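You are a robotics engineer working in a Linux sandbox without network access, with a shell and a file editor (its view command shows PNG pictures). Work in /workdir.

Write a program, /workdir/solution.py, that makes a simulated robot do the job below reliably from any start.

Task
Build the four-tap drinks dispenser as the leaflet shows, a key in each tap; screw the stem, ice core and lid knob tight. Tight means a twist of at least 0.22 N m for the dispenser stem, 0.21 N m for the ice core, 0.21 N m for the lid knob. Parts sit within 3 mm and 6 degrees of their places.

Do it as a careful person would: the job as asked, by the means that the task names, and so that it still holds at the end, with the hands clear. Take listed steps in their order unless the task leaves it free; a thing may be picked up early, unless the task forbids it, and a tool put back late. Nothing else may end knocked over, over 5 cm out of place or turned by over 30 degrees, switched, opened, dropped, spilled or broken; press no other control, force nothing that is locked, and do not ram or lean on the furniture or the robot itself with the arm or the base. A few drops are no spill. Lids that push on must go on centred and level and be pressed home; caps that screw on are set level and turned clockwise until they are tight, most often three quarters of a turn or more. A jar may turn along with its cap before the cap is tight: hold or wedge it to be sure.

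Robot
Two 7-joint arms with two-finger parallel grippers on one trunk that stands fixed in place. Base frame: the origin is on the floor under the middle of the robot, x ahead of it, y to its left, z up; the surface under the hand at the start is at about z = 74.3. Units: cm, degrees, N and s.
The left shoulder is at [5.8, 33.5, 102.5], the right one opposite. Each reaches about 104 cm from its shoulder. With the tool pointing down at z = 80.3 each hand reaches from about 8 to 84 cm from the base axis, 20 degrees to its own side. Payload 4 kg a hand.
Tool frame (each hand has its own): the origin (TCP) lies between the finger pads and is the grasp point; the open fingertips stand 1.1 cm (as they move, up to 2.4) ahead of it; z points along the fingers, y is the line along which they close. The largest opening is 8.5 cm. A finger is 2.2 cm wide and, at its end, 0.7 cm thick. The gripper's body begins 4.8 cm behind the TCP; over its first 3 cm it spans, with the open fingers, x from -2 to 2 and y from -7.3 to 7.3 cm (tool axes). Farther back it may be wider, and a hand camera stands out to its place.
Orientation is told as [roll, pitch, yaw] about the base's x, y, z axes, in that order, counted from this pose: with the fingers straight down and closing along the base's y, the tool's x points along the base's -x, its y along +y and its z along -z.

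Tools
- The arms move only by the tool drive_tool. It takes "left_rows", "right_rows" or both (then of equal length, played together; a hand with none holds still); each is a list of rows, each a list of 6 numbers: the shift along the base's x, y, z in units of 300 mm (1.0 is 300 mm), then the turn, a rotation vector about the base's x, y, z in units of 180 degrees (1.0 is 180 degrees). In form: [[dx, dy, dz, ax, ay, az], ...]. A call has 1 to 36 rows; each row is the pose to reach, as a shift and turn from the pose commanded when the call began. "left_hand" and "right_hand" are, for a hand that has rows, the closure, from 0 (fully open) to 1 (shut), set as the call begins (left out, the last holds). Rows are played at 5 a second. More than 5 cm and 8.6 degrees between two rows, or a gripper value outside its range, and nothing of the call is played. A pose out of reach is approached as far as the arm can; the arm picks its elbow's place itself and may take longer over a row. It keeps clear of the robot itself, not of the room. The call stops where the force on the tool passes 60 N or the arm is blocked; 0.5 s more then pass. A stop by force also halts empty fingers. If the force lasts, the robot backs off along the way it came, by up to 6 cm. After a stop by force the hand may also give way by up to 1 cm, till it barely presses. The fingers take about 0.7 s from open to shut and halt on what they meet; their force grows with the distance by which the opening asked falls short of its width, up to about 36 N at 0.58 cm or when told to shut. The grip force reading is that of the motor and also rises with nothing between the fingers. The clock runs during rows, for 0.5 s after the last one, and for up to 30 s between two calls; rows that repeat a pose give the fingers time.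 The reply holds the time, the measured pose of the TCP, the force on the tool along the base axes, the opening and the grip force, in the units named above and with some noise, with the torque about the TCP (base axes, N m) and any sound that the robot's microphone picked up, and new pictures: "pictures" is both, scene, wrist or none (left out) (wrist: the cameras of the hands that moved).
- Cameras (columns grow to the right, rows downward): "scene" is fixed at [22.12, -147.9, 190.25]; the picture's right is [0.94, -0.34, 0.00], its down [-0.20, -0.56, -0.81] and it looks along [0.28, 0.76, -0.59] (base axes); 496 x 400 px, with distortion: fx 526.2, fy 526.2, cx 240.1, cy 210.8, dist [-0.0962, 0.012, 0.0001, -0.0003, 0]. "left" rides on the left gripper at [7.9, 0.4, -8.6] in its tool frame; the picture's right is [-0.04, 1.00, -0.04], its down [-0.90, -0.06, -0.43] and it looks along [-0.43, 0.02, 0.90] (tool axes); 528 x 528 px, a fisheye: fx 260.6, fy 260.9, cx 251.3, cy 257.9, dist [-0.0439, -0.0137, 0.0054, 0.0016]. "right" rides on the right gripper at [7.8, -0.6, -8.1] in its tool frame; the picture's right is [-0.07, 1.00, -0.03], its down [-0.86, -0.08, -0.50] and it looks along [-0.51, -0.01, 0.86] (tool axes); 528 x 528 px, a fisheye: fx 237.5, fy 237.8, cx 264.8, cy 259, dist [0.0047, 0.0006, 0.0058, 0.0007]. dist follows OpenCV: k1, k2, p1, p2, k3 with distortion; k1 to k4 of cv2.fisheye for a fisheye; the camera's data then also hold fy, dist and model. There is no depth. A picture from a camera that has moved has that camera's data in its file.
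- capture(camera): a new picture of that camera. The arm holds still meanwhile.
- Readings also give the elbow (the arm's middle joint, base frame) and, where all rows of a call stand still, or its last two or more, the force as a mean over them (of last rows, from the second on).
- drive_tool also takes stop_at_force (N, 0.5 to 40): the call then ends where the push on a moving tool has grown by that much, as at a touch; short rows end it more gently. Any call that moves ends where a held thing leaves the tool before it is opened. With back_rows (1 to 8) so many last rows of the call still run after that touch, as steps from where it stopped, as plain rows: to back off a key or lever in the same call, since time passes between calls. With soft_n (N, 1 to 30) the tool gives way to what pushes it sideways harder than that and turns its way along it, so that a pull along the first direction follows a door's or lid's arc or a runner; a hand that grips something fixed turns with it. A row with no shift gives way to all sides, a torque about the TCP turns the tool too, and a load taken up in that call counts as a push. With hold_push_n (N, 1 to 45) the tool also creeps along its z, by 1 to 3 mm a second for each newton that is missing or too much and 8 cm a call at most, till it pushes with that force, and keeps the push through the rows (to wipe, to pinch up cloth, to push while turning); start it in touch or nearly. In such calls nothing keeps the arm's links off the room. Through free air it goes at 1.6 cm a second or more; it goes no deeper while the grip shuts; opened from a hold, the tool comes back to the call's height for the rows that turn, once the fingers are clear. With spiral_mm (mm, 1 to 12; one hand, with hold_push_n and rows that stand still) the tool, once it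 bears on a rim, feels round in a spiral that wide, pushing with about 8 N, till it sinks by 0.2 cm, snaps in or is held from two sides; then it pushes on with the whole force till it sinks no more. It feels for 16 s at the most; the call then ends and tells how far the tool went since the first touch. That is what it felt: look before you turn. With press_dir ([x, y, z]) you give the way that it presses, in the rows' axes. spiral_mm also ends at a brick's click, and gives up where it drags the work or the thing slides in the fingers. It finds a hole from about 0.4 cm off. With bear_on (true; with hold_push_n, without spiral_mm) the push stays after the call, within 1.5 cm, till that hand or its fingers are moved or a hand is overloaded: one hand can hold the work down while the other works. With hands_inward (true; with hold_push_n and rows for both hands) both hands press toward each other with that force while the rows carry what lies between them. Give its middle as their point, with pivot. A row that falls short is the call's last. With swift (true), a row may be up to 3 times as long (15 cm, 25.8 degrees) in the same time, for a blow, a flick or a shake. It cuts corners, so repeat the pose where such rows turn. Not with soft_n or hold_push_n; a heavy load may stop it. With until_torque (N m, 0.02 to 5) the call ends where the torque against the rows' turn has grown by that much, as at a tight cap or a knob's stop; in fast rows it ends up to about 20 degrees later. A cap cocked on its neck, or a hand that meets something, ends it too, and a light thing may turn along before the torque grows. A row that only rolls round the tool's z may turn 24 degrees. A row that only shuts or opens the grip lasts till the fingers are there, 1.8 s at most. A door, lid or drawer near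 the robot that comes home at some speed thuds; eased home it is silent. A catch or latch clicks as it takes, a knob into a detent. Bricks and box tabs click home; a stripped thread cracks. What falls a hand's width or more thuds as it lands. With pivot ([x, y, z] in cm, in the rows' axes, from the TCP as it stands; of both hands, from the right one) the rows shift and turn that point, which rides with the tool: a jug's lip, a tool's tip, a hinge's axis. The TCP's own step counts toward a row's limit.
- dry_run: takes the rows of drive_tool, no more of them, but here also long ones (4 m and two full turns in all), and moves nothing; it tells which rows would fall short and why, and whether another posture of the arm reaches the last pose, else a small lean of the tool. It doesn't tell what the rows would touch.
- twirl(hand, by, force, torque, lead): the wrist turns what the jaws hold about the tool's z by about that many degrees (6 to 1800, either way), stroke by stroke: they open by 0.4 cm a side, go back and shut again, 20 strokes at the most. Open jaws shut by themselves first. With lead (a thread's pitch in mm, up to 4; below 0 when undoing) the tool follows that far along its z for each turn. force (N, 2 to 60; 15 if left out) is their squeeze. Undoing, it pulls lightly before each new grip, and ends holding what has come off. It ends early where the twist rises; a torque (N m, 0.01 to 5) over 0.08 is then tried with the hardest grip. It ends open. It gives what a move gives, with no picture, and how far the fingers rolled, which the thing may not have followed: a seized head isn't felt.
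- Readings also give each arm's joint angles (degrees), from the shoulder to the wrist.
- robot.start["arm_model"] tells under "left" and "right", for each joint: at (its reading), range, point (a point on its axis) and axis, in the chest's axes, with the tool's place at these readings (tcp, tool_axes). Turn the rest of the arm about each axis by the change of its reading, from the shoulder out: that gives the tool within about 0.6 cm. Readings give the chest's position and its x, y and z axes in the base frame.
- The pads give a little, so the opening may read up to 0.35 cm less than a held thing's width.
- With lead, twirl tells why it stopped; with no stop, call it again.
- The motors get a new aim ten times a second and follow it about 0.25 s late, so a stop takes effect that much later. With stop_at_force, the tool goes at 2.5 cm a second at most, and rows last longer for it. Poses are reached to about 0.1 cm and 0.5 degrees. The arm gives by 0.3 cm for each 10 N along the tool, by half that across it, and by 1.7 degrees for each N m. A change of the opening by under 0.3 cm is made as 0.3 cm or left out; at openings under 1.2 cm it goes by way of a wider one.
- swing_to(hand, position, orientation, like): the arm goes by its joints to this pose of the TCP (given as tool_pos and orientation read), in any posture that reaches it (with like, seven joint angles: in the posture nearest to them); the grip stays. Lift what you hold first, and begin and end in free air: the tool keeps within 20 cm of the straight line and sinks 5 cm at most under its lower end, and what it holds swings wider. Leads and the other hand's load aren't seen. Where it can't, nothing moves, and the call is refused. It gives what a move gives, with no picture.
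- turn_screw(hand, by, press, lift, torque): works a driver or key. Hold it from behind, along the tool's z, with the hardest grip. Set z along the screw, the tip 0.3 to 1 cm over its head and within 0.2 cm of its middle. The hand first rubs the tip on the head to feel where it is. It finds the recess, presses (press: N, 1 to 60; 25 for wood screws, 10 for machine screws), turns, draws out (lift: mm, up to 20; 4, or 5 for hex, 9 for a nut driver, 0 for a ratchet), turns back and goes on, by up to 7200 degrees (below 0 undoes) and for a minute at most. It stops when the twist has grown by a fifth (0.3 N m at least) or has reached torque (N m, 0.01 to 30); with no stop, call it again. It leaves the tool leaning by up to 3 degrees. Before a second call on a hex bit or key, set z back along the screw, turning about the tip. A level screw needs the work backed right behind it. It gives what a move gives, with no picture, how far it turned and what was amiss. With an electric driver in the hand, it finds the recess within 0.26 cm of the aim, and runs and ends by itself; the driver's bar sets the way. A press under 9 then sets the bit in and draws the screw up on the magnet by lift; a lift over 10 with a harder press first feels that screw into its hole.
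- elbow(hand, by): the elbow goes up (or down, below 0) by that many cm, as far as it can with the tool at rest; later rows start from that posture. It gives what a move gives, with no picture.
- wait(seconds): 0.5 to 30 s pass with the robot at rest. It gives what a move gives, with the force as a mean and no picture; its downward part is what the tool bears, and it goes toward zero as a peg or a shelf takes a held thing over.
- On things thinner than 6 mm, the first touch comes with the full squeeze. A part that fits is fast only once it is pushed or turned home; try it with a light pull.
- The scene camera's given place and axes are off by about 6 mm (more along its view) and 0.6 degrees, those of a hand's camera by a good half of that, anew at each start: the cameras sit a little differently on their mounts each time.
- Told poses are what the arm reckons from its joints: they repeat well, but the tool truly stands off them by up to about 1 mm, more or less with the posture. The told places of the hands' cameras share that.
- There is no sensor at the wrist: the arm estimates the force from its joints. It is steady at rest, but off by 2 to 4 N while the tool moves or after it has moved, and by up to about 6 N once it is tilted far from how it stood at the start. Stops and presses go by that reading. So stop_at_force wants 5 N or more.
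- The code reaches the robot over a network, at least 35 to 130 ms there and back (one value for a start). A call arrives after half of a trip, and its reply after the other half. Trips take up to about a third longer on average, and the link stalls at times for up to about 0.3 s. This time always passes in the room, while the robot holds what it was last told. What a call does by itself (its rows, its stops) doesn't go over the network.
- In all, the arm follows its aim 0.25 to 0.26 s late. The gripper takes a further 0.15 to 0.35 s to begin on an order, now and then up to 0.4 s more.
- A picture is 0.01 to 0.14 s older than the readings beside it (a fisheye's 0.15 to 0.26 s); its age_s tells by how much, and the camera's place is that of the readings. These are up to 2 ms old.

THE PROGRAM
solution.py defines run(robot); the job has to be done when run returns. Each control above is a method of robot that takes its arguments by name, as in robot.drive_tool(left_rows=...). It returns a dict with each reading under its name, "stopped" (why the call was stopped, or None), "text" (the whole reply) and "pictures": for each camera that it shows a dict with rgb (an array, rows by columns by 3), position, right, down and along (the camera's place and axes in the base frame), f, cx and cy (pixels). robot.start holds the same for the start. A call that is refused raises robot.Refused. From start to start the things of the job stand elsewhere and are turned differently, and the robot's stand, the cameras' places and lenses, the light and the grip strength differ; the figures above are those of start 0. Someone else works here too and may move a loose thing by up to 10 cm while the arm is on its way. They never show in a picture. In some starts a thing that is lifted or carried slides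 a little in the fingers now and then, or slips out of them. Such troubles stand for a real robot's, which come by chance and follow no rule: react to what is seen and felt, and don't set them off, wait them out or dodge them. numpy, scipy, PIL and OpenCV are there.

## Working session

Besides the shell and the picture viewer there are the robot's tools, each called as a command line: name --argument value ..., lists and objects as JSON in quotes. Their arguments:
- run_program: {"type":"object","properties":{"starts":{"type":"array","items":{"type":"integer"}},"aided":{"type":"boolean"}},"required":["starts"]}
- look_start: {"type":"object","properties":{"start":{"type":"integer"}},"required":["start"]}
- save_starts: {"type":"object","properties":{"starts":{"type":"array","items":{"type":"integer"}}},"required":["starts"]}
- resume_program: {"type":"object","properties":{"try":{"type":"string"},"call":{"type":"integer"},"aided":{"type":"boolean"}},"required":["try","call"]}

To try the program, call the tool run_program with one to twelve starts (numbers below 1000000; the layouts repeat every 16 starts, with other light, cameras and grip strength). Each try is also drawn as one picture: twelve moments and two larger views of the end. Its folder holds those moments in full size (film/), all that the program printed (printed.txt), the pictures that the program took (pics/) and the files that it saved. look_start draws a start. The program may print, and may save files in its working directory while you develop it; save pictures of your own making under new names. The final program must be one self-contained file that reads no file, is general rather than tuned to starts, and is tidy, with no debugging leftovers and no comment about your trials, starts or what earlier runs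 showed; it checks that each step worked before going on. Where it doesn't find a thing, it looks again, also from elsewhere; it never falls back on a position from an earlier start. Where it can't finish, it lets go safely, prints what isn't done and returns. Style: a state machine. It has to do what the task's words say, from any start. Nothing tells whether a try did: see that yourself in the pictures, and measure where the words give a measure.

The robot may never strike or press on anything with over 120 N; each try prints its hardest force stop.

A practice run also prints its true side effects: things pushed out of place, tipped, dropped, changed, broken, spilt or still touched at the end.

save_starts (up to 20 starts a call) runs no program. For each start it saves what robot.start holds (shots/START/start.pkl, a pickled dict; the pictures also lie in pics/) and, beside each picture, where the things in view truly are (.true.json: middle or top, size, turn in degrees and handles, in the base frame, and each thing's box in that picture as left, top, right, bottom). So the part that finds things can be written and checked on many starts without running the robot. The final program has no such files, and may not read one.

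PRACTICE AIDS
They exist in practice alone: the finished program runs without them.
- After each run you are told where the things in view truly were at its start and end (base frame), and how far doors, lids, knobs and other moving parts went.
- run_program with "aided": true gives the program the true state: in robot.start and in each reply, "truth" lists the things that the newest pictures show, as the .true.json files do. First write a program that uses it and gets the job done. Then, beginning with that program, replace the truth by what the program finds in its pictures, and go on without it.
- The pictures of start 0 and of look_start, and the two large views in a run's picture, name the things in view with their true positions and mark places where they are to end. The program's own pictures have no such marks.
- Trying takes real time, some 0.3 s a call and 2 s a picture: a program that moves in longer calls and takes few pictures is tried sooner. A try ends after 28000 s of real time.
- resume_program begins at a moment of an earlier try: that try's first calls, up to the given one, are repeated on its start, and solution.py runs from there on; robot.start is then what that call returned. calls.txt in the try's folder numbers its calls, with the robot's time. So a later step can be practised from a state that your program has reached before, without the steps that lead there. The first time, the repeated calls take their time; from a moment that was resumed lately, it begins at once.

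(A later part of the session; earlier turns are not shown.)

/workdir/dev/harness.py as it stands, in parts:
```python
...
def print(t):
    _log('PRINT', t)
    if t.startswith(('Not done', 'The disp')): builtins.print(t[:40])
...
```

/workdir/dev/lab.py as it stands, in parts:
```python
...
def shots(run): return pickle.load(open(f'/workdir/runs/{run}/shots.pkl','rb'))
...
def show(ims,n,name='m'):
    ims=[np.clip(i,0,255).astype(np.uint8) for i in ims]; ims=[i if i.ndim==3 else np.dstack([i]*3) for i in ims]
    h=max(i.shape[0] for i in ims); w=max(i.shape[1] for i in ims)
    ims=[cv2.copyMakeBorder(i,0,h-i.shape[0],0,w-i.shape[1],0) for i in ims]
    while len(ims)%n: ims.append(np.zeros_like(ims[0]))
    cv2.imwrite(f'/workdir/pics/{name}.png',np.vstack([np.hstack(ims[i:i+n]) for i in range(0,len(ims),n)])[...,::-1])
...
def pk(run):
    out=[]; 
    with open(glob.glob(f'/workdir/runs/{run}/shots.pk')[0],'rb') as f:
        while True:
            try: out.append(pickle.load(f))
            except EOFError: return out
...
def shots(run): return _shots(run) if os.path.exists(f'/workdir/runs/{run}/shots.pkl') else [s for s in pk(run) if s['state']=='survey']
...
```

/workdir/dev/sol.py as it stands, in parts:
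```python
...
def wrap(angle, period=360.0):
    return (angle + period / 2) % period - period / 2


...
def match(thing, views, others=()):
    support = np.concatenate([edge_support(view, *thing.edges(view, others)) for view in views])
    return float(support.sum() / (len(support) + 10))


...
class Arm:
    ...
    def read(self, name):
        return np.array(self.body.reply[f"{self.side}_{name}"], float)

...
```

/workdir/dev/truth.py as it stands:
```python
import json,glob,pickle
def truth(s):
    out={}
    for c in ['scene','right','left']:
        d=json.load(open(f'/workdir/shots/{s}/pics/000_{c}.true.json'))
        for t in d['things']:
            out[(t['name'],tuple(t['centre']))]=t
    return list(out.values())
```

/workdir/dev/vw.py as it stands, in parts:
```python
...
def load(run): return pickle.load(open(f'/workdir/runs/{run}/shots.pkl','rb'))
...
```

```bash
cd /workdir/dev; cat harness.py lg.py v.py ev.sh; python lg.py 026_3 'lower globe' 9 0 0 -q | cut -c1-330
```

```text
# ================================================================ practice harness (not part of the program)
import pickle, os, traceback, time as _time
_LOG = open('log.txt', 'w', buffering=1)
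_NAMES = {'dispenser foot':'foot','tap key':'key','rubber seal':'seal','glass globe':'globe','strainer ring':'strainer','dispenser lid':'lid','dispenser stem':'stem','lid knob':'knob'}
np.set_printoptions(precision=2, suppress=True, linewidth=200)
import builtins
def _log(*a): builtins.print(*a, file=_LOG)
def print(t):
    _log('PRINT', t)
    if t.startswith(('Not done', 'The disp')): builtins.print(t[:40])
_ST = dict(n=0, shots=0, b=None, state='', truth=None)
_call = Body.call
def call(self, control, **a):
    _ST['n'] += 1
    try: return _call(self, control, **a)
    finally:
        r = self.reply; h = a.get('hand') or ('right' if 'right_rows' in a else 'left')
        if r.get('pictures'): _ST['truth'] = r.get('truth')
        extra = {k: v for k, v in r.items() if not k.startswith(('left', 'right', 'chest', 'time_s', 'text', 'truth', 'pictures', 'stopped', 'stops so', 'arm_model'))}
        opts = {k: v for k, v in a.items() if not k.startswith(('left', 'right', 'pictures', 'hand', 'like', 'position', 'orientation'))}
        _log(f"   c{_ST['n']} t{r['time_s']} {h[0]} {len(a.get(h + '_rows', [])) or control} {opts or ''} {r[h + '_tool_pos']} {r[h + '_orientation']} F{r[h + '_ft_force']} T{r[h + '_ft_torque']} g{r[h + '_finger_gap']}/{r[h + '_grasp_force']} q{np.round(r[h + '_joint angles']).astype(int).tolist()} {r['stopped'] or ''} {extra or ''}".replace(', ', ' '))
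Body.call = call
_view = Arm.view
def view(self):
    b = _ST['b']; v = _view(self); v.number = _ST['shots']; _ST['shots'] += 1
    with open('shots.pk', 'ab') as f:
        pickle.dump(dict(side=self.side, picture=dict(self.body.reply['pictures'][self.side]), tool=self.pose, gap=self.gap, truth=self.body.reply.get('truth'), mount=self.mount.copy(), state=_ST['state'], call=_ST['n'],
                         kind=b.move.thing.kind if b.move else None, held=b.held, goal=b.move.goal if b.move else None, size=b.scene.size if b.scene else 1, z=b.scene.table.z if b.scene else 0,
                         things=[(t.kind, t.pose, 'b' if t in b.scene.built else 'l' if t in b.scene.loose else 'f', bool(b.move) and t is b.move.thing) for t in b.scene.things] if b.scene else []), f)
    return v
Arm.view = view
def _err(t):
    c = [x for x in _ST['truth'] or [] if _NAMES.get(x['name'], x['name']) == t.kind]
    if not c: return ''
    x = min(c, key=lambda x: np.linalg.norm(x['centre'] - t.middle))
    return f"err{t.middle - x['centre']} tilt {x['tilt']}"
_settle = settle
def settle(thing, views, *a, **k):
    r = _settle(thing, views, *a, **k)
    if _ST['state'] not in ('survey', 'find') and (not _ST.get('rev') or r.match < .3): _log(f"   fit v{[v.number for v in views]} {r.kind} m{r.match:.2f} d{r.at - thing.at} {_err(r)}")
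    return r
_review = Scene.review
def review(self, *a):
    _ST['rev'] = 1; _review(self, *a); _ST['rev'] = 0
Scene.review = review
_refit = refit_held
def refit_held(thing, view, *a):
    r = _refit(thing, view, *a); R = view.tool[:3, :3]
    _log(f"   hold v{view.number} {r.kind} m{match(thing, [view]):.2f} {_err(thing)}" + ('' if r is thing else f" SLID m{r.match:.2f} d{(r.middle - thing.middle) @ R} a{turn_vector(r.pose[:3, :3] @ thing.pose[:3, :3].T) @ R} {_err(r)}"))
    return r
def _wrap(name):
    f = getattr(Builder, name)
    def g(self):
        _ST['b'] = self; _ST['state'] = name; t0 = _time.process_time()
        try: r = f(self)
        except Exception as e:
            _log(f'!! {name} {self.step.kind}: {e!r}')
            if not isinstance(e, Setback): _log(traceback.format_exc())
            raise
        m = self.move
        if name == 'survey': _log('SURVEY', round(self.scene.size, 3), round(self.scene.table.z, 2), [a.mount for a in self.body.arms], ' '.join(f'{t.kind[-4:]} {t.match:.2f}' for t in self.scene.things))
        elif name == 'plan' and r is State.APPROACH: _log(f"PLAN {m.thing.kind} {m.arm.side} {m.thing.at} -> {'seat' if m.to_seat else 'spot'} {m.goal[:3, 3]} tilt {np.linalg.norm(yaw_and_tilt(m.grip)[1]):.0f} cost {m.cost:.1f}")
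        elif name in ('find', 'recover'): _log(f' {name.upper()} -> {r.name} cpu {_time.process_time() - t0:.0f}')
        return r
    setattr(Builder, name, g)
for _s in State:
    if hasattr(Builder, _s.name.lower()): _wrap(_s.name.lower())
_regain = Scene.regain
def regain(self, views):
    before = list(self.things); _regain(self, views)
    for t in self.things:
        if t not in before: _log(f" FOUND v{[v.number for v in views]} {t.kind} m{t.match:.2f} lean {lean(t.pose):.0f} rise {t.floor - self.table.z:.1f} {_err(t)}")
Scene.regain = regain
_play = Body.play
def play(self, paths, pictures='none', **o):
    b = _ST['b']
    if 'rng' not in _ST:
        _ST['rng'] = np.random.default_rng(int(np.asarray(self.robot.start['pictures']['scene']['rgb']).sum())); _ST['drops'] = list(_ST['rng'].permutation(_DROPS))[:_NDROPS]
    if _ST['state'] == 'aim' and b.move.thing.kind in _ST['drops'] and lean(b.origin) < 4 and len(paths[b.arm]) > 6:
        rng, arm, path = _ST['rng'], b.arm, paths[b.arm]; _ST['drops'].remove(b.move.thing.kind)
        k = int(rng.integers(2, min(9, len(path) - 2)))
        tip = turned(path[k], heading(rng.uniform(0, 360)) * rng.choice([0, 8, 20]))
        _play(self, {arm: path[:k + 1] + straight(path[k], tip)})
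        arm.ask_gap(b.move.width + 1.5)
        try: _play(self, {arm: [shifted(tip, (path[k + 1] - path[k])[:3, 3] * s) for s in (0.5, 1, 1.5)] + [shifted(tip, (path[k + 1] - path[k])[:3, 3] * 1.5)] * 3})
        except Slipped: pass
        _log(f'DROP {b.move.thing.kind} row {k} from {b.carried().at}')
        raise Slipped('dropped')
    return _play(self, paths, pictures, **o)
Body.play = play
"""lg.py run pattern before after [nth]: compact log lines round the nth match"""
import sys,re
run,pat,b,a=sys.argv[1:5]; n=int(sys.argv[5]) if len(sys.argv)>5 else 0
L=open(f"/workdir/runs/{run.replace('_','_start')}/log.txt").read().split('\n')
i=[k for k,l in enumerate(L) if re.search(pat,l)][n]
for l in L[max(0,i-int(b)):i+int(a)+1]:
    if '-q' not in sys.argv: l=re.sub(r' q\[.*? (-?\d+)\]',r' q\1',l)
    l=re.sub(r'stopped in row (\d+) \(\w+ hand\): ',r'STOP\1 ',l); l=re.sub(r"[{}']| t\d+\.\d|; the commanded.*|stop_at_|hold_|until_",'',l)
    print(re.sub(' +',' ',l)[:190])
"""v.py run:n,n,... [run:n..] [-z]: pictures of a run (with -z zoomed on the part with its overlay)"""
from lab import *
ims=[]; Z='-z' in sys.argv
for a in sys.argv[1:]:
    if ':' not in a: continue
    run,ns=a.split(':'); S=pk(run.replace('_','_start'))
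    for n in map(int,ns.split(',')):
        s=S[n]; im=overlay(pv(s),mine(s),400,pad=30) if Z and mine(s) else s['picture']['rgb'].copy()
        cv2.putText(im,f"{run}:{n} {s['state']} {s['kind']}",(4,14),0,.45,(255,255,0)); ims.append(im)
show(ims,min(4,len(ims)))
#!/bin/sh
# ev.sh 023 [extra pattern]: setbacks per start, repeats folded
for d in $(ls -dv /workdir/runs/$1_*); do echo "== ${d##*/}: $(tail -1 $d/printed.txt | cut -c1-22) spirals $(grep -c spiral $d/log.txt)"; grep -E "^!!|^DROP|${2:-XXX}" $d/log.txt | sed -E "s/(Setback|Slipped)\(.//; s/ +/ /g; s/stopped in row [0-9]+ \([a-z ]+\)://; s/; the commanded.*//" | cut -c1-${3:-120} | uniq -c | sed -E 's/^ +(1 )?//'; done
 c256 l 6 [88.25 15.49 81.9] [0.1 37.9 150.0] F[0.8 1.1 4.5] T[0.06 0.26 0.18] g0.59/39.1 q[164 -80 108 53 76 44 -6] 
 hold v124 globe m0.19 err[ 0.79 -0.39 -0.14] tilt 1 SLID m0.63 d[-0.63 -0.01 -0.38] a[ 5.32 -0.92 -6.89] err[ 0.16 -0.01 -0.24] tilt 1
 c257 l 4 [88.26 15.54 85.24] [0.3 37.9 150.2] F[-0.6 -0.2 -0.6] T[-0.07 0.06 0.03] g0.59/39.3 q[164 -78 106 52 74 47 -5] 
 hold v125 globe m0.65 err[ 0.26 0.03 -0.21] tilt 1
 c258 l 16 [73.58 -7.23 94.94] [-0.2 38.7 125.6] F[-0.5 1.5 -1.6] T[-0.14 -0.08 0.06] g0.59/39.1 q[175 -74 91 63 79 58 -5] 
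 hold v126 globe m0.55 err[ 0.22 -0.07 -0.27] tilt 2
 fit v[126] stem m0.53 d[-0.04 -0.06 0. ] err[ 0.02 -0.22 -0.08] tilt 0
 c259 l 10 [73.49 -7.28 94.89] [-0.2 38.7 125.6] F[-0.4 1.5 -1.0] T[-0.04 0.03 0.03] g0.59/39.6 q[175 -74 91 63 79 58 -5] 
 c260 l 1 force: 6 [73.49 -7.28 94.89] [-0.2 38.7 125.6] F[-0.4 1.5 -1.0] T[-0.04 0.03 0.03] g0.59/39.6 q[175 -74 91 63 79 58 -5] 
!! lower globe: Setback(drive_tool was refused: row 1 steps farther than a row can; nothing moved)
```

```bash
cd /workdir/dev; grep -n ' l ' /workdir/runs/026_start3/log.txt | sed -E 's/F\[.*\] g/g/; s/\{[^}]*\}//' | awk 'NR%1==0' | sed -n '150,260p' | cut -c1-150 | awk '{ $2=""; $3="";print }' | head -70
```

```text
619:   l 9 [72.24 -8.5 99.22] [0.3 40.8 125.6] g0.65/39.2 q[175 -70 90 64 76 58 -6]
622:   l 11 [72.25 -8.49 99.22] [0.3 40.8 125.6] g0.65/39.3 q[175 -70 90 64 76 58 -6]
623:   l 23 [72.25 -8.49 99.22] [0.3 40.8 125.6] g0.65/39.3 q[175 -70 90 64 76 58 -6]
626:   l 2 [72.24 -8.49 99.85] [0.3 40.8 125.6] g0.65/39.5 q[176 -70 90 63 76 59 -6]
628:   l 9 [72.15 -8.54 99.92] [0.3 40.8 125.6] g0.65/39.5 q[176 -70 90 63 76 59 -6]
631:   l 11 [72.17 -8.58 99.93] [0.7 41.3 125.9] g0.65/39.3 q[175 -70 90 63 76 58 -6]
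632:   l 27 [72.17 -8.58 99.93] [0.7 41.3 125.9] g0.65/39.3 q[175 -70 90 63 76 58 -6]
635:   l 2 [72.21 -8.51 100.56] [0.2 41.3 126.1] g0.65/39.6 q[175 -68 91 63 74 57 -7]
637:   l 9 [71.66 -8.99 100.38] [0.5 41.3 125.3] g0.65/39.2 q[176 -69 91 64 74 57 -6]
640:   l 11 [71.52 -9.14 100.35] [0.2 41.8 125.0] g0.65/39.3 q[175 -68 92 65 74 56 -7]
641:   l 29 [71.52 -9.14 100.35] [0.2 41.8 125.0] g0.65/39.3 q[175 -68 92 65 74 56 -7]
644:   l 2 [71.64 -9.03 100.87] [0.3 41.8 125.1] g0.65/38.5 q[175 -68 92 64 73 57 -6]
646:   l 12 [88.19 15.53 84.87] [0.1 39.6 140.8] g0.65/39.1 q[162 -84 94 49 76 52 10]
648:   l 4 [88.2 15.49 83.89] [-0.3 39.4 141.0] g0.65/39.4 q[162 -84 95 50 77 51 9]
649:   l 13 [88.21 15.36 81.86] [-0.2 39.4 141.0] g0.65/39.1 q[162 -86 96 50 78 49 9] stopped in row 13 (left hand): the force on the too
650:   l 4 [88.21 15.36 81.87] [-0.2 39.4 141.0] g1.89/0.0 q[162 -86 96 50 78 49 9]
651:   l 4 [88.24 15.4 85.89] [-0.2 39.4 141.0] g1.89/0.1 q[163 -83 94 49 76 52 10]
654:   l 21 [33.98 56.03 107.94] [0.2 4.9 -150.0] g1.89/0.0 q[77 -40 70 98 41 92 -37]
```

```bash
cd /workdir/dev; grep -E ' l [0-9s]|PLAN|!!|DROP' /workdir/runs/026_start3/log.txt | sed -E 's/F\[.*\] g/g/; s/\{[^}]*\}//; s/ t[0-9.]+ / /; s/ +/ /g' | awk '/^ c2[2-5][0-9] /||/PLAN|!!|DROP/' | sed -n '28,75p' | cut -c1-130; python - <<'E'
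import pickle,glob
f=sorted(glob.glob('/workdir/shots/*/start.pkl'))[0]
s=pickle.load(open(f,'rb'))
import numpy as np
np.set_printoptions(precision=1,suppress=True)
for side in('left','right'):
    m=s['arm_model'][side]; print(side,m['range'])
print(np.array(m['axis']),np.array(m['point']),m['at'])
E
```

```text
 FIND -> PLAN cpu 13
PLAN tap ring right [65.82 10.84 73.72] -> seat [ 65.09 -24.89 83.05] tilt 20 cost 2.1
PLAN key right [ 56.28 -37.16 74.11] -> seat [ 71.41 -26.62 84.9 ] tilt 20 cost 1.8
PLAN key right [ 55.74 -41.27 74.11] -> seat [ 63.36 -31.46 84.9 ] tilt 0 cost 1.4
PLAN key right [ 55.18 -45.43 74.11] -> seat [ 66.67 -18.48 84.9 ] tilt 0 cost 1.7
PLAN key right [ 54.64 -49.57 74.11] -> seat [ 58.53 -23.17 84.9 ] tilt 10 cost 1.6
PLAN seal right [60.64 -3.71 74.79] -> seat [ 64.98 -25.04 86.55] tilt 0 cost 0.0
DROP seal row 5 from [ 59.06 -26.63 90.51]
!! aim seal: Slipped('dropped')
 RECOVER -> PLAN cpu 0
 FIND -> PLAN cpu 3
PLAN seal right [ 61.75 -19.14 76.67] -> seat [ 64.98 -25.04 86.55] tilt 20 cost 9.5
!! lift seal: Slipped('it slipped out of the fingers')
 RECOVER -> PLAN cpu 0
 FIND -> PLAN cpu 4
PLAN seal left [ 61.31 -19.5 76.65] -> spot [70.5 -8.5 73.72] tilt 50 cost 4.6
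 c230 l 26 [60.96 -18.24 90.71] [0.1 49.9 105.1] g6.56/0.2 q[175 -79 93 81 80 38 -1] 
 c231 l 4 [60.97 -18.24 90.72] [0.1 49.9 105.1] g6.27/0.0 q[175 -79 93 81 80 38 -1] 
 c232 l 6 [60.88 -18.27 78.91] [0.2 50.0 105.1] g6.27/0.1 q[175 -91 97 82 94 33 -5] 
 c233 l 6 [60.92 -18.27 79.01] [0.0 50.0 105.2] g4.32/39.2 q[175 -91 97 82 94 33 -5] 
 c234 l 4 [60.88 -18.23 82.48] [-0.2 49.9 105.0] g4.32/39.3 q[175 -88 95 83 91 35 -5] 
 c235 l 16 [70.24 -7.23 79.05] [0.0 50.0 105.1] g4.32/39.4 q[166 -95 91 71 74 41 28] 
 c236 l 4 [70.19 -7.23 78.03] [0.1 50.0 105.2] g4.32/39.6 q[166 -96 91 71 74 40 28] 
 c237 l 13 [70.17 -7.29 76.11] [0.0 50.0 105.1] g4.32/39.8 q[166 -98 92 71 75 39 29] stopped in row 13 (left hand): the force on t
 c238 l 4 [70.17 -7.29 76.11] [0.0 50.0 105.1] g5.59/0.1 q[166 -98 92 71 75 39 29] 
 c239 l 4 [70.2 -7.28 80.16] [0.0 50.0 105.1] g5.59/0.1 q[166 -94 91 71 73 41 27] 
 c240 l 22 [33.94 56.05 107.97] [0.1 5.2 -150.0] g5.59/0.1 q[73 -34 75 98 35 87 -30] 
PLAN seal right [70.5 -8.6 73.72] -> seat [ 64.98 -25.04 86.55] tilt 10 cost 0.1
PLAN globe left [91.79 18.62 73.72] -> seat [ 65.06 -25.06 87.04] tilt 38 cost 0.8
 c253 l 22 [88.2 15.5 85.74] [0.2 38.1 150.1] g6.48/0.1 q[164 -78 106 52 74 47 -5] 
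 c254 l 4 [88.29 15.55 85.73] [0.2 38.1 150.1] g2.48/0.0 q[164 -78 106 52 74 47 -5] 
 c255 l 4 [88.29 15.48 81.71] [0.2 38.1 150.1] g2.48/0.2 q[164 -81 108 53 76 44 -7] 
 c256 l 6 [88.25 15.49 81.9] [0.1 37.9 150.0] g0.59/39.1 q[164 -80 108 53 76 44 -6] 
 c257 l 4 [88.26 15.54 85.24] [0.3 37.9 150.2] g0.59/39.3 q[164 -78 106 52 74 47 -5] 
 c258 l 16 [73.58 -7.23 94.94] [-0.2 38.7 125.6] g0.59/39.1 q[175 -74 91 63 79 58 -5] 
 c259 l 10 [73.49 -7.28 94.89] [-0.2 38.7 125.6] g0.59/39.6 q[175 -74 91 63 79 58 -5] 
!! lower globe: Setback('drive_tool was refused: row 1 steps farther than a row can; nothing moved')
!! lower globe: Setback('drive_tool was refused: row 1 steps farther than a row can; nothing moved')
!! lower globe: Setback('drive_tool was refused: row 1 steps farther than a row can; nothing moved')
!! lower globe: Setback('drive_tool was refused: row 1 steps farther than a row can; nothing moved')
!! lower globe: Setback('drive_tool was refused: row 1 steps farther than a row can; nothing moved')
!! lower globe: Setback('drive_tool was refused: row 1 steps farther than a row can; nothing moved')
!! lower globe: Setback('drive_tool was refused: row 1 steps farther than a row can; nothing moved')
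!! lower globe: Setback('drive_tool was refused: row 1 steps farther than a row can; nothing moved')
PLAN globe left [91.77 18.54 73.72] -> seat [ 64.93 -24.92 87.04] tilt 38 cost 0.8
!! lower globe: Setback('drive_tool was refused: row 1 steps farther than a row can; nothing moved')
!! lower globe: Setback('drive_tool was refused: row 1 steps farther than a row can; nothing moved')
!! lower globe: Setback('drive_tool was refused: row 1 steps farther than a row can; nothing moved')
left [[-175.0, 175.0], [-126.0, 126.0], [-175.0, 175.0], [2.0, 145.0], [-175.0, 175.0], [-117.0, 117.0], [-175.0, 175.0]]
right [[-175.0, 175.0], [-126.0, 126.0], [-175.0, 175.0], [2.0, 145.0], [-175.0, 175.0], [-117.0, 117.0], [-175.0, 175.0]]
[[ 0.   0.   1. ]
 [ 0.5  0.9  0. ]
 [-0.5  0.3 -0.8]
 [-0.5  0.7  0.5]
 [-0.7 -0.7  0.2]
 [-0.7  0.7 -0. ]
 [-0.  -0.   1. ]] [[  6.  -33.  -12.8]
 [  5.8 -33.5   0. ]
 [ 16.2 -39.6  17.2]
 [ 26.7 -44.7  34.7]
 [ 41.4 -30.4  31.3]
 [ 49.1 -23.3  29.4]
 [ 49.1 -23.3  12.7]] [-27.3, 35.2, -67.74, 87.3, 32.86, 79.59, 137.28]
```

```bash
cd /workdir/dev; python - <<'E'
import re,glob,numpy as np
for d in sorted(glob.glob('/workdir/runs/02[2-6]_*')):
    out=[]
    for side in 'lr':
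        Q=[(int(m.group(1)),list(map(int,m.group(2).split()))) for m in re.finditer(r'c(\d+) t\S+ %s .*? q\[(.*?)\]'%side,open(d+'/log.txt').read())]
        q=np.array([x[1] for x in Q if x[0]>9])
        if len(q) and (q[:,1].min()<-8 or abs(q[:,0]).max()>90): out.append(f"{side} q1 {q[:,0].min()}..{q[:,0].max()} q2min {q[:,1].min()} q5 {abs(q[:,4]).max()}")
    if out: print(d[14:],out)
E
grep -E ' l [0-9s]' /workdir/runs/026_start3/log.txt | sed -E 's/F\[.*\] g/g/; s/\{[^}]*\}//; s/ t[0-9.]+ / /; s/ +/ /g' | awk '$3>12' | head -22 | cut -c1-110
```

```text
022_start0 ['r q1 -96..30 q2min 8 q5 65']
022_start2 ['r q1 -94..28 q2min 7 q5 66']
022_start3 ['r q1 -102..19 q2min 4 q5 71']
022_start4 ['r q1 -107..37 q2min 10 q5 72']
022_start5 ['r q1 -68..154 q2min -47 q5 73']
023_start10 ['r q1 -103..23 q2min 4 q5 65']
023_start11 ['r q1 -104..20 q2min 4 q5 64']
023_start12 ['r q1 -104..23 q2min 5 q5 66']
023_start13 ['r q1 -101..32 q2min 6 q5 66']
023_start14 ['r q1 -98..30 q2min 4 q5 64']
023_start15 ['l q1 -55..96 q2min 2 q5 64', 'r q1 -96..78 q2min 2 q5 43']
023_start7 ['r q1 -100..58 q2min 8 q5 69']
023_start9 ['r q1 -94..18 q2min 6 q5 67']
 c1 l swing_to [50.01 30.06 103.99] [0.0 28.1 170.0] g8.52/0.0 q[-2 2 -3 113 -7 38 14] 
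 c10 l 16 [34.01 55.97 108.06] [0.0 5.0 -150.0] g0.0/31.5 q[-25 3 17 97 -2 75 12] 
 c40 l 23 [82.03 5.62 84.87] [0.2 38.0 -165.0] g6.53/0.1 q[34 62 12 52 24 41 -60] 
 c50 l 20 [33.94 56.02 108.0] [0.1 5.2 -150.1] g2.19/0.1 q[-22 3 20 98 -2 75 12] 
 c55 l 24 [81.53 4.67 84.49] [-0.4 38.2 -165.3] g6.53/0.2 q[36 63 15 52 22 41 -60] 
 c61 l 24 [60.45 -27.6 82.83] [-0.6 38.1 -178.3] g0.36/35.6 q[63 73 14 30 23 61 -72] 
 c63 l 27 [63.42 -17.03 78.09] [-0.5 38.1 -178.3] g0.36/35.7 q[60 65 17 61 28 37 -78] stopped in row 27 (left 
 c66 l 27 [33.99 55.96 107.95] [0.0 5.1 -150.3] g1.6/0.2 q[-2 3 42 98 -3 75 14] 
 c149 l 18 [71.37 19.5 94.7] [0.1 26.2 128.1] g0.0/32.6 q[5 41 5 70 -29 54 64] 
 c152 l 20 [34.03 56.07 108.0] [0.4 4.8 -150.1] g0.0/32.4 q[66 -17 90 98 18 78 -9] 
 c230 l 26 [60.96 -18.24 90.71] [0.1 49.9 105.1] g6.56/0.2 q[175 -79 93 81 80 38 -1] 
 c235 l 16 [70.24 -7.23 79.05] [0.0 50.0 105.1] g4.32/39.4 q[166 -95 91 71 74 41 28] 
 c237 l 13 [70.17 -7.29 76.11] [0.0 50.0 105.1] g4.32/39.8 q[166 -98 92 71 75 39 29] stopped in row 13 (left h
 c240 l 22 [33.94 56.05 107.97] [0.1 5.2 -150.0] g5.59/0.1 q[73 -34 75 98 35 87 -30] 
 c253 l 22 [88.2 15.5 85.74] [0.2 38.1 150.1] g6.48/0.1 q[164 -78 106 52 74 47 -5] 
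 c258 l 16 [73.58 -7.23 94.94] [-0.2 38.7 125.6] g0.59/39.1 q[175 -74 91 63 79 58 -5] 
 c272 l 13 [73.32 -7.45 97.32] [-0.2 39.7 126.2] g0.59/38.9 q[175 -70 95 63 73 56 -5] 
 c276 l 17 [73.2 -7.58 98.04] [-0.2 39.7 126.2] g0.59/39.0 q[176 -69 95 62 73 56 -5] 
 c280 l 20 [72.53 -8.08 98.69] [-0.2 40.2 125.1] g0.59/38.7 q[175 -69 94 63 72 56 -5] 
 c284 l 23 [72.5 -8.19 99.34] [0.1 40.7 125.9] g0.59/39.2 q[175 -68 94 63 72 56 -6] 
 c288 l 26 [71.89 -8.63 99.87] [-0.1 40.7 124.9] g0.59/39.4 q[176 -67 95 63 71 56 -5] 
 c292 l 13 [88.48 15.54 82.11] [-0.1 33.5 139.6] g0.56/39.0 q[168 -84 98 38 71 57 18] Traceback (most recent call last):
  File "<stdin>", line 5, in <module>
FileNotFoundError: [Errno 2] No such file or directory: '/workdir/runs/024_start6/log.txt'
```

```bash
cd /workdir/dev; python - <<'E'
import pickle,glob,json,numpy as np,cv2
from lab import show
ims=[]
for n in (0,3,6,11):
    s=pickle.load(open(f'/workdir/shots/{n}/start.pkl','rb')); ims.append(s['pictures']['scene']['rgb'])
show(ims,2)
for n in range(16):
    T=json.load(open(glob.glob(f'/workdir/shots/{n}/pics/*scene*.true.json')[0]))
    T=T if isinstance(T,list) else T.get('things',T)
    print(n,[(t['name'],np.round(t['centre']).tolist(),np.round(t['size']).tolist()) for t in T if 'leaf' in t['name'] or 'table' in t['name']])
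E
```

```text
0 []
1 []
2 []
3 []
4 []
5 []
6 []
7 []
8 []
9 []
10 []
11 []
12 []
13 []
14 []
15 []
```

View /workdir/pics/m.png

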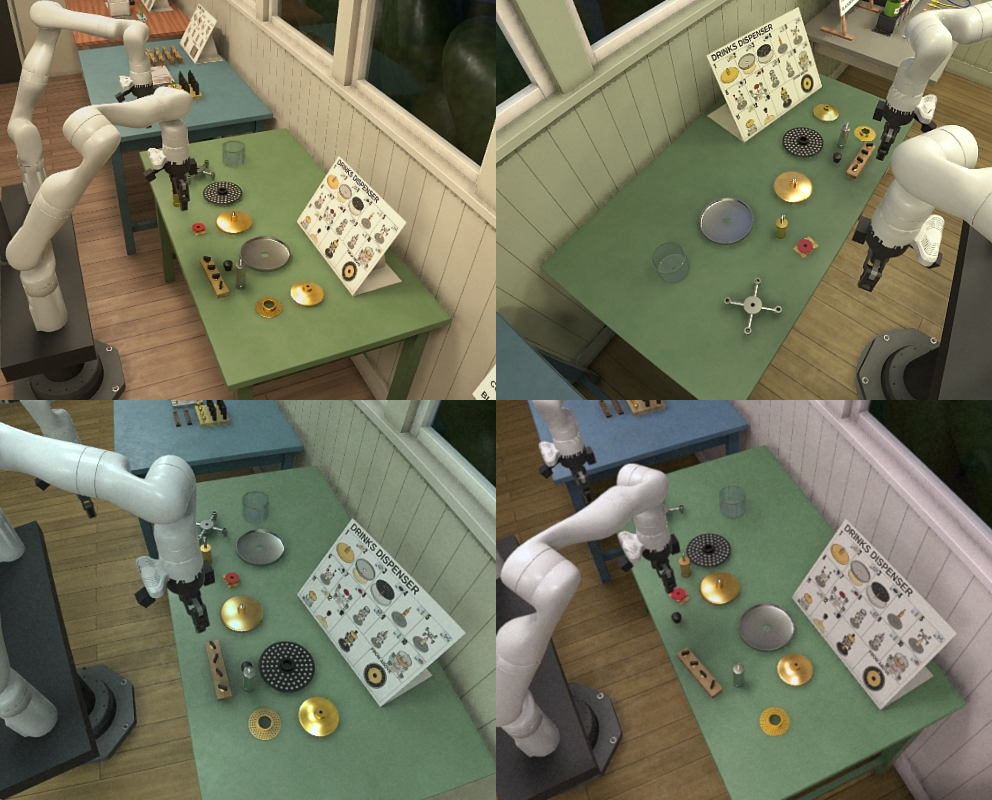

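```bash
cd /workdir/dev; python - <<'E'
import re,glob,os,numpy as np
A=[]
for d in sorted(glob.glob('/workdir/runs/02[2-6]_*')):
    if not os.path.exists(d+'/log.txt'): continue
    for side in 'lr':
        q=np.array([list(map(int,m.group(2).split())) for m in re.finditer(r'c(\d+) t\S+ %s .*? q\[(.*?)\]'%side,open(d+'/log.txt').read())])
        w=q[q[:,1]>20]
        if side=='r' and len(w): A.append(f"{d[14:17]}_{d[23:]}:{w[:,2].min()}..{w[:,2].max()}")
print(' '.join(A))
E
grep -E ' r [0-9s]' /workdir/runs/023_start11/log.txt | sed -E 's/F\[.*\] g/g/; s/\{[^}]*\}//; s/ t[0-9.]+ / /; s/ +/ /g' | awk '$3>15' | head -14 | cut -c1-100;  python lg.py 026_1 'screw knob' 22 0 0
```

```text
022_0:-85..18 022_1:-81..27 022_2:-82..21 022_3:-90..13 022_4:-96..50 022_5:-84..31 023_10:-85..5 023_11:-83..9 023_12:-88..24 023_13:-89..17 023_14:-80..26 023_15:-65..45 023_6:-76..26 023_7:-90..48 023_8:-58..25 023_9:-84..5 025_15:-76..17 025_2:-52..88 025_6:-73..65 025_8:-53..5 026_1:-77..74 026_3:-72..38 026_6:-74..11 026_8:-62..36
 c2 r swing_to [49.94 -22.0 103.98] [0.0 28.1 -170.0] g8.52/0.0 q[-2 4 -19 111 7 37 -11] 
 c7 r 18 [60.0 -40.05 97.98] [-0.1 -0.2 70.3] g0.0/28.5 q[-6 35 4 70 -3 75 -100] 
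 c8 r 20 [61.97 -27.98 95.99] [0.1 -0.3 -170.3] g0.0/28.1 q[-7 41 -24 67 16 76 -6] 
 c9 r 20 [60.02 -22.0 97.98] [0.0 0.2 -49.9] g0.0/28.4 q[-12 45 -52 67 34 83 96] 
 c11 r 18 [69.88 -25.6 81.96] [0.1 10.0 -134.8] g6.52/0.1 q[-10 56 -30 68 22 54 27] 
 c16 r 20 [72.06 -55.77 80.3] [-0.7 10.0 -150.5] g0.4/32.4 q[-32 66 -28 48 20 65 43] 
 c21 r 20 [69.49 -12.31 88.81] [-0.4 44.8 -120.2] g6.56/0.1 q[-26 58 -53 87 11 24 52] 
 c27 r 16 [64.15 -24.0 81.73] [0.0 45.0 -134.7] g2.2/35.7 q[-39 58 -48 108 12 0 51] 
 c32 r 18 [72.14 -55.69 83.99] [-0.1 10.2 -150.2] g6.56/0.0 q[-32 63 -27 46 18 68 44] 
 c38 r 20 [60.94 -28.37 83.66] [-0.9 9.4 -122.0] g0.4/32.2 q[-20 47 -35 86 22 50 40] 
 c40 r 27 [57.93 -19.29 78.83] [-0.8 9.8 -122.1] g0.4/32.8 q[-8 49 -30 93 24 38 28] stopped in row 2
 c56 r 22 [63.3 -0.56 89.35] [-0.1 0.0 -135.2] g6.48/0.0 q[20 59 -29 43 25 82 5] 
 c65 r 20 [65.13 -23.0 86.81] [0.3 0.2 61.6] g3.28/36.2 q[14 48 9 66 -7 67 -123] 
 c71 r 28 [65.15 -22.96 86.62] [-0.1 0.2 65.1] g3.32/36.0 q[7 48 -6 66 5 66 -128] 
 c361 r 3 push_n: 8 spiral_mm: 3 press_dir: [0 0 -1] [60.82 -13.26 102.02] [0.1 12.8 -121.7] F[-7.6 -6.4 5.6] T[0.12 -0.44 -0.42] g2.56/34.5 q26 the right tool went since the first touch: [-
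 c362 r 4 [60.8 -13.27 102.02] [0.1 12.8 -121.7] F[-2.2 -0.8 -0.3] T[0.25 -0.42 -0.28] g3.92/0.1 q26 
 c363 r 4 [60.96 -12.96 105.58] [0.1 12.8 -121.7] F[-2.8 -0.6 0.9] T[0.09 -0.3 -0.22] g3.92/0.0 q27 
 fit v[162] lid m0.56 d[ 0.01 -0.04 0. ] err[-0.04 -0.05 -0.35] tilt 4
PLAN knob right [ 63.6 -29.48 74.38] -> seat [ 61.05 -12.9 100.27] tilt 0 cost 1.2
 c364 r 14 [63.58 -29.49 81.78] [-0.3 0.2 -164.9] F[-1.0 -0.4 -0.4] T[0.25 0.04 -0.14] g6.52/0.1 q-4 
 fit v[163] knob m0.26 d[-0.28 -0.92 0. ] err[0.73 0.39 0.04] tilt 0
 c365 r 4 [63.28 -30.42 81.8] [0.0 0.0 -164.9] F[-2.2 0.7 -0.4] T[0.11 -0.22 -0.19] g4.92/0.0 q-3 
 c366 r 3 force: 12 [63.35 -30.44 77.69] [-0.1 -0.1 -164.9] F[-1.9 0.9 0.7] T[0.01 -0.1 -0.12] g4.92/0.0 q-4 
 c367 r 6 [63.37 -30.43 77.79] [-0.1 0.0 -164.9] F[-1.8 0.6 -0.2] T[0.05 -0.1 -0.13] g3.12/34.9 q-4 
 c368 r 4 [63.34 -30.4 81.27] [0.0 0.0 -164.9] F[-2.9 -1.3 -2.1] T[0.33 -0.3 -0.2] g3.12/35.4 q-4 
 hold v165 knob m-0.01 err[0.83 0.21 0.02] tilt 0 SLID m0.14 d[ 0.02 -0. 0.76] a[-0. 6.13 0. ] err[ 0.85 0.22 -0.74] tilt 0
 c369 r 12 [53.81 -17.3 106.91] [-0.1 -6.0 -149.8] F[-1.8 -0.2 -0.9] T[0.06 -0.21 -0.12] g3.12/34.8 q0 
 hold v166 knob m0.09 err[ 0.68 0.39 -0.88] tilt 6
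 fit v[166] ice core m0.57 d[ 0.01 -0.02 0. ] err[ 0.06 -0.02 0.03] tilt 0
 c370 r 7 [61.28 -12.79 106.7] [-0.1 -6.0 -149.8] F[-2.7 -0.4 -0.9] T[0.21 -0.18 -0.21] g3.12/34.6 q3 
 c371 r 15 force: 6 [61.33 -12.84 104.95] [-0.1 -6.0 -149.8] F[-2.3 -0.9 0.0] T[0.29 -0.27 -0.03] g3.12/35.1 q2 STOP12 the force on the tool changed by as much as was asked
 c372 r 20 push_n: 5 [60.98 -13.31 104.94] [-0.3 -6.5 61.7] F[0.6 -1.8 4.3] T[0.26 0.0 -0.14] g3.12/34.8 q-136 
 c373 r 4 [60.96 -13.31 104.94] [-0.3 -6.4 61.7] F[-1.3 -0.6 -0.7] T[0.29 0.05 -0.13] g4.56/0.1 q-136 heard: thud
 c374 r 14 [60.99 -12.84 104.52] [0.2 0.2 -12.3] F[-1.1 -0.2 -0.6] T[0.24 -0.17 -0.04] g4.56/0.1 q128 
 c375 r 1 [61.1 -13.06 104.95] [0.2 0.2 -13.0] F[-4.0 -1.7 -1.4] T[0.41 -0.51 -0.11] g4.56/0.0 q128 
 c376 r 6 [61.11 -13.05 104.92] [0.2 0.2 -13.0] F[-4.0 -1.8 -1.5] T[0.41 -0.52 -0.11] g0.0/25.7 q128 
!! screw knob: Setback(the fingers did not close on it)
```

```bash
cd /workdir/dev; cat > t_m.py <<'E'
"""t_m.py glob: match statistics by state and kind"""
import re,glob,os,sys,numpy as np,collections
D=collections.defaultdict(list)
for d in sorted(glob.glob(f'/workdir/runs/{sys.argv[1]}_*')):
    if not os.path.exists(d+'/log.txt'): continue
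    kind=None
    for l in open(d+'/log.txt'):
        if m:=re.match(r'PLAN (.*?) (left|right)',l): kind=m.group(1); st='app'; nh=0
        elif m:=re.match(r'\s+hold v(\d+) (.*?) m(-?[\d.]+)(?:.*SLID m(-?[\d.]+))?',l):
            D[kind,'hold'].append(float(m.group(4) or m.group(3))); st='chk'
        elif (m:=re.match(r'\s+fit v\[(\d+)\] (.*?) m(-?[\d.]+)',l)) and m.group(2)==kind: D[kind,st].append(float(m.group(3)))
for k in dict.fromkeys(k for k,_ in D):
    print(f'{k:10}',*[f"| {s} {np.round(np.r_[sorted(D[k,s])[:3],np.percentile(D[k,s],(10,50))],2)}" for s in ('app','hold','chk')])
E
python t_m.py '02[2-6]'; python lg.py 026_1 'screw knob' 42 0 0 | head -21
```

```text
foot       | app [0.   0.09 0.62 0.68 0.76] | hold [0.48 0.52 0.53 0.59 0.7 ] | chk [0.58 0.66 0.67 0.67 0.76]
drip pan   | app [0.66 0.68 0.7  0.73 0.81] | hold [0.58 0.6  0.61 0.65 0.8 ] | chk [0.72 0.74 0.75 0.75 0.78]
drip grid  | app [0.1  0.47 0.54 0.57 0.7 ] | hold [0.43 0.45 0.48 0.57 0.65] | chk [0.61 0.62 0.62 0.62 0.7 ]
stem       | app [0.51 0.51 0.56 0.59 0.65] | hold [0.3  0.45 0.45 0.51 0.62] | chk [0.51 0.51 0.51 0.52 0.61]
tap ring   | app [0.03 0.05 0.62 0.63 0.72] | hold [0.49 0.5  0.52 0.54 0.61] | chk [0.52 0.54 0.59 0.59 0.65]
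key        | app [0.52 0.53 0.54 0.59 0.64] | hold [0.06 0.13 0.14 0.25 0.39] | chk [0.45 0.45 0.45 0.46 0.58]
seal       | app [0.18 0.56 0.65 0.65 0.8 ] | hold [0.35 0.4  0.44 0.56 0.67] | chk [0.56 0.62 0.63 0.63 0.68]
globe      | app [0.4  0.45 0.46 0.46 0.55] | hold [0.39 0.41 0.43 0.46 0.58] | chk [0.26 0.36 0.36 0.36 0.46]
ice core   | app [0.53 0.58 0.59 0.59 0.69] | hold [0.39 0.43 0.44 0.5  0.6 ] | chk [0.45 0.47 0.53 0.5  0.64]
strainer   | app [0.46 0.52 0.52 0.53 0.71] | hold [0.58 0.59 0.59 0.6  0.65] | chk [0.42 0.49 0.52 0.5  0.56]
lid        | app [0.68 0.73 0.73 0.73 0.81] | hold [0.54 0.55 0.55 0.59 0.67] | chk [0.56 0.66 0.68 0.67 0.7 ]
knob       | app [0.   0.   0.22 0.24 0.58] | hold [0.06 0.07 0.09 0.15 0.45] | chk [0.25 0.36 0.45 0.41 0.65]
 c349 r 2 [59.57 -23.48 105.3] [21.1 22.3 -152.6] F[0.3 -0.8 -1.2] T[0.19 -0.02 -0.18] g4.6/0.0 q-20 
 RECOVER -> PLAN cpu 0
 c350 r 12 [56.24 -7.89 100.07] [0.3 26.1 164.5] F[-1.8 0.5 -1.2] T[-0.06 -0.24 -0.27] g0.0/27.8 q-75 
 c351 r 12 [46.73 -26.69 95.35] [-0.1 26.0 -170.5] F[-0.5 -0.3 -2.4] T[0.08 -0.1 -0.12] g0.0/27.2 q-12 
 c352 r 11 [61.82 -41.33 95.37] [0.2 26.2 -145.3] F[-2.0 -1.1 -0.8] T[0.12 -0.19 -0.32] g0.0/27.9 q38 
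 FOUND v[155, 156, 157] lid m0.76 lean 0 rise 2.9 err[-0.03 -0.11 -0. ] tilt 4
 FIND -> PLAN cpu 6
PLAN lid right [ 60.67 -26.01 77.27] -> seat [ 60.98 -13.01 96.42] tilt 10 cost 0.4
 c353 r 10 [60.51 -26.09 86.5] [0.2 10.1 -134.9] F[-0.8 -1.0 -1.0] T[0.25 -0.09 0.0] g6.52/0.2 q20 
 fit v[158] lid m0.68 d[ 0.04 -0.01 -0. ] err[ 0.01 -0.11 -0. ] tilt 4
 c354 r 4 [60.62 -26.13 86.51] [0.2 10.1 -134.9] F[-1.7 0.2 -1.0] T[0.05 -0.22 -0.06] g4.52/0.0 q20 
 c355 r 3 force: 12 [60.59 -26.14 82.42] [0.1 10.1 -134.9] F[-1.3 -0.9 0.2] T[0.3 -0.09 -0.04] g4.52/0.1 q19 
 c356 r 6 [60.61 -26.17 82.61] [0.0 10.1 -135.0] F[-1.6 -0.4 3.3] T[0.16 -0.24 -0.04] g2.76/35.2 q19 
 c357 r 4 [60.59 -26.19 85.99] [-0.3 10.0 -135.0] F[-1.0 0.4 -2.1] T[0.18 -0.09 -0.09] g2.76/35.2 q21 
 hold v160 lid m0.67 err[-0.04 0.04 -0.02] tilt 4
 c358 r 12 [57.84 -19.13 107.97] [0.2 9.8 -120.4] F[-1.1 -1.0 -2.0] T[0.27 -0.2 -0.27] g2.76/34.8 q32 
 hold v161 lid m0.53 err[-0.01 0.01 -0.04] tilt 4 SLID m0.62 d[-0.08 0. -0.04] a[-0. -2.69 -0. ] err[-0.05 -0.06 -0.02] tilt 4
 fit v[161] ice core m0.55 d[0.06 0.11 0. ] err[ 0.05 -0. 0.03] tilt 0
 c359 r 6 [60.8 -13.16 107.76] [0.2 12.9 -119.9] F[-1.5 0.0 -2.3] T[0.18 -0.28 -0.16] g2.76/35.2 q28 
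 c360 r 33 force: 6 [60.82 -13.13 104.34] [0.2 12.8 -119.9] F[-2.5 -0.4 -1.6] T[0.07 -0.34 -0.27] g2.76/35.0 q28 STOP20 the force on the tool changed by as much as was asked
 c361 r 3 push_n: 8 spiral_mm: 3 press_dir: [0 0 -1] [60.82 -13.26 102.02] [0.1 12.8 -121.7] F[-7.6 -6.4 5.6] T[0.12 -0.44 -0.42] g2.56/34.5 q26 the right tool went since the first touch: [-
```

```bash
cd /workdir/dev; cat t_ky.py; for r in 022 023 025; do python t_ky.py $r 2>&1 | cut -c1-220; done
```

```text
from lab import *
S=pk(sys.argv[1].replace('_','_start')); last=None
for n,s in enumerate(S):
    tr=s['truth'] or []
    r=[t for t in tr if t['name']=='tap ring']
    if not r or r[0]['centre'][2]<82: continue
    r=r[0]; K=[t for t in tr if t['name']=='tap key' and abs(t['centre'][2]-r['centre'][2]-1.85)<.5 and np.hypot(*(np.array(t['centre'])-r['centre'])[:2])<8]
    o=(r['yaw'],r['tilt'],sorted((round(bearing(np.array(t['centre'])-r['centre'])/10),int(wrap(t['yaw']-r['yaw'],90)),t['tilt']) for t in K))
    if o!=last: print(n,s['state'],s['kind'],o)
    last=o
Traceback (most recent call last):
  File "/workdir/dev/t_ky.py", line 2, in <module>
    S=pk(sys.argv[1].replace('_','_start')); last=None
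  File "/workdir/dev/lab.py", line 32, in pk
    with open(glob.glob(f'/workdir/runs/{run}/shots.pk')[0],'rb') as f:
              ~~~~~~~~~~~~~~~~~~~~~~~~~~~~~~~~~~~~~~~~~~^^^
IndexError: list index out of range
Traceback (most recent call last):
  File "/workdir/dev/t_ky.py", line 2, in <module>
    S=pk(sys.argv[1].replace('_','_start')); last=None
  File "/workdir/dev/lab.py", line 32, in pk
    with open(glob.glob(f'/workdir/runs/{run}/shots.pk')[0],'rb') as f:
              ~~~~~~~~~~~~~~~~~~~~~~~~~~~~~~~~~~~~~~~~~~^^^
IndexError: list index out of range
Traceback (most recent call last):
  File "/workdir/dev/t_ky.py", line 2, in <module>
    S=pk(sys.argv[1].replace('_','_start')); last=None
  File "/workdir/dev/lab.py", line 32, in pk
    with open(glob.glob(f'/workdir/runs/{run}/shots.pk')[0],'rb') as f:
              ~~~~~~~~~~~~~~~~~~~~~~~~~~~~~~~~~~~~~~~~~~^^^
IndexError: list index out of range
```

```bash
cd /workdir/dev; ls /workdir/runs/026_start8; cat > t_end.py <<'E'
"""t_end.py glob: key yaw against the ring at the seal's check and in the last picture that shows them"""
from lab import *
import os
for d in sorted(glob.glob(f'/workdir/runs/{sys.argv[1]}_*')):
    if not os.path.exists(d+'/shots.pk'): continue
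    out={}
    for s in pk(d.split('/')[-1]):
        tr=s['truth'] or []; r=[t for t in tr if t['name']=='tap ring']
        if not r or r[0]['centre'][2]<82: continue
        r=r[0]; K=[t for t in tr if t['name']=='tap key' and abs(t['centre'][2]-r['centre'][2]-1.85)<.5 and np.hypot(*(np.array(t['centre'])-r['centre'])[:2])<8]
        if len(K)>=3: out[s['kind']]=[int(wrap(t['yaw']-r['yaw'],90)) for t in K]
    print(d[14:17],d[23:],out.get('seal'),out.get('strainer'),out.get('knob'))
E
python t_end.py '02[2-6]' | tr -d ','
```

```text
calls.txt
film
film.png
log.txt
pics
printed.txt
shots.pk
solution.py
022 0 [3 -1 0 0] [3 -1 0 0] [2 -2 -1 0]
022 1 [-2 -1 0 -1] [-2 -1 0 0] [-1 0 1 0]
022 2 [2 -1 -1 -1] [2 -1 -1 -1] [2 -1 -1 -1]
022 3 [-1 -1 0 -1] [12 10 23 7] [12 10 23 6]
022 4 [-2 1 0 2] [-2 2 1 2] [-2 2 0 2]
022 5 [1 -1 2 -1] [3 -1 3 0] None
023 10 [1 -2 1 0] [1 -3 0 0] [1 -3 1 0]
023 11 [1 -1 1 0] [0 -2 0 0] [1 -1 1 0]
023 12 [2 2 -2 -1] [2 2 -2 -1] [1 2 -2 -1]
023 13 [1 2 1 1] [1 0 0 2] [1 0 0 2]
023 14 [0 2 0 0] [1 2 0 0] [1 2 0 1]
023 15 None None None
023 6 [-2 -1 1 0] None None
023 7 [-1 0 -2 0] [-3 -1 -1 -1] [-3 -1 -1 -1]
023 8 None None [-2 -5 0]
023 9 [0 -3 1 0] [0 -3 1 0] [0 -2 2 1]
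025 15 None None None
025 2 None None None
025 6 None None None
025 8 None None None
026 1 [-1 4 0 0] [-2 -2 -6 0] [-1 -1 -5 0]
026 3 [-18 -27 -10] None None
026 6 [-1 0 1 0] None None
026 8 [9 -5 -4 -7] [8 -6 -4 -7] [8 9 -4 -7]
```

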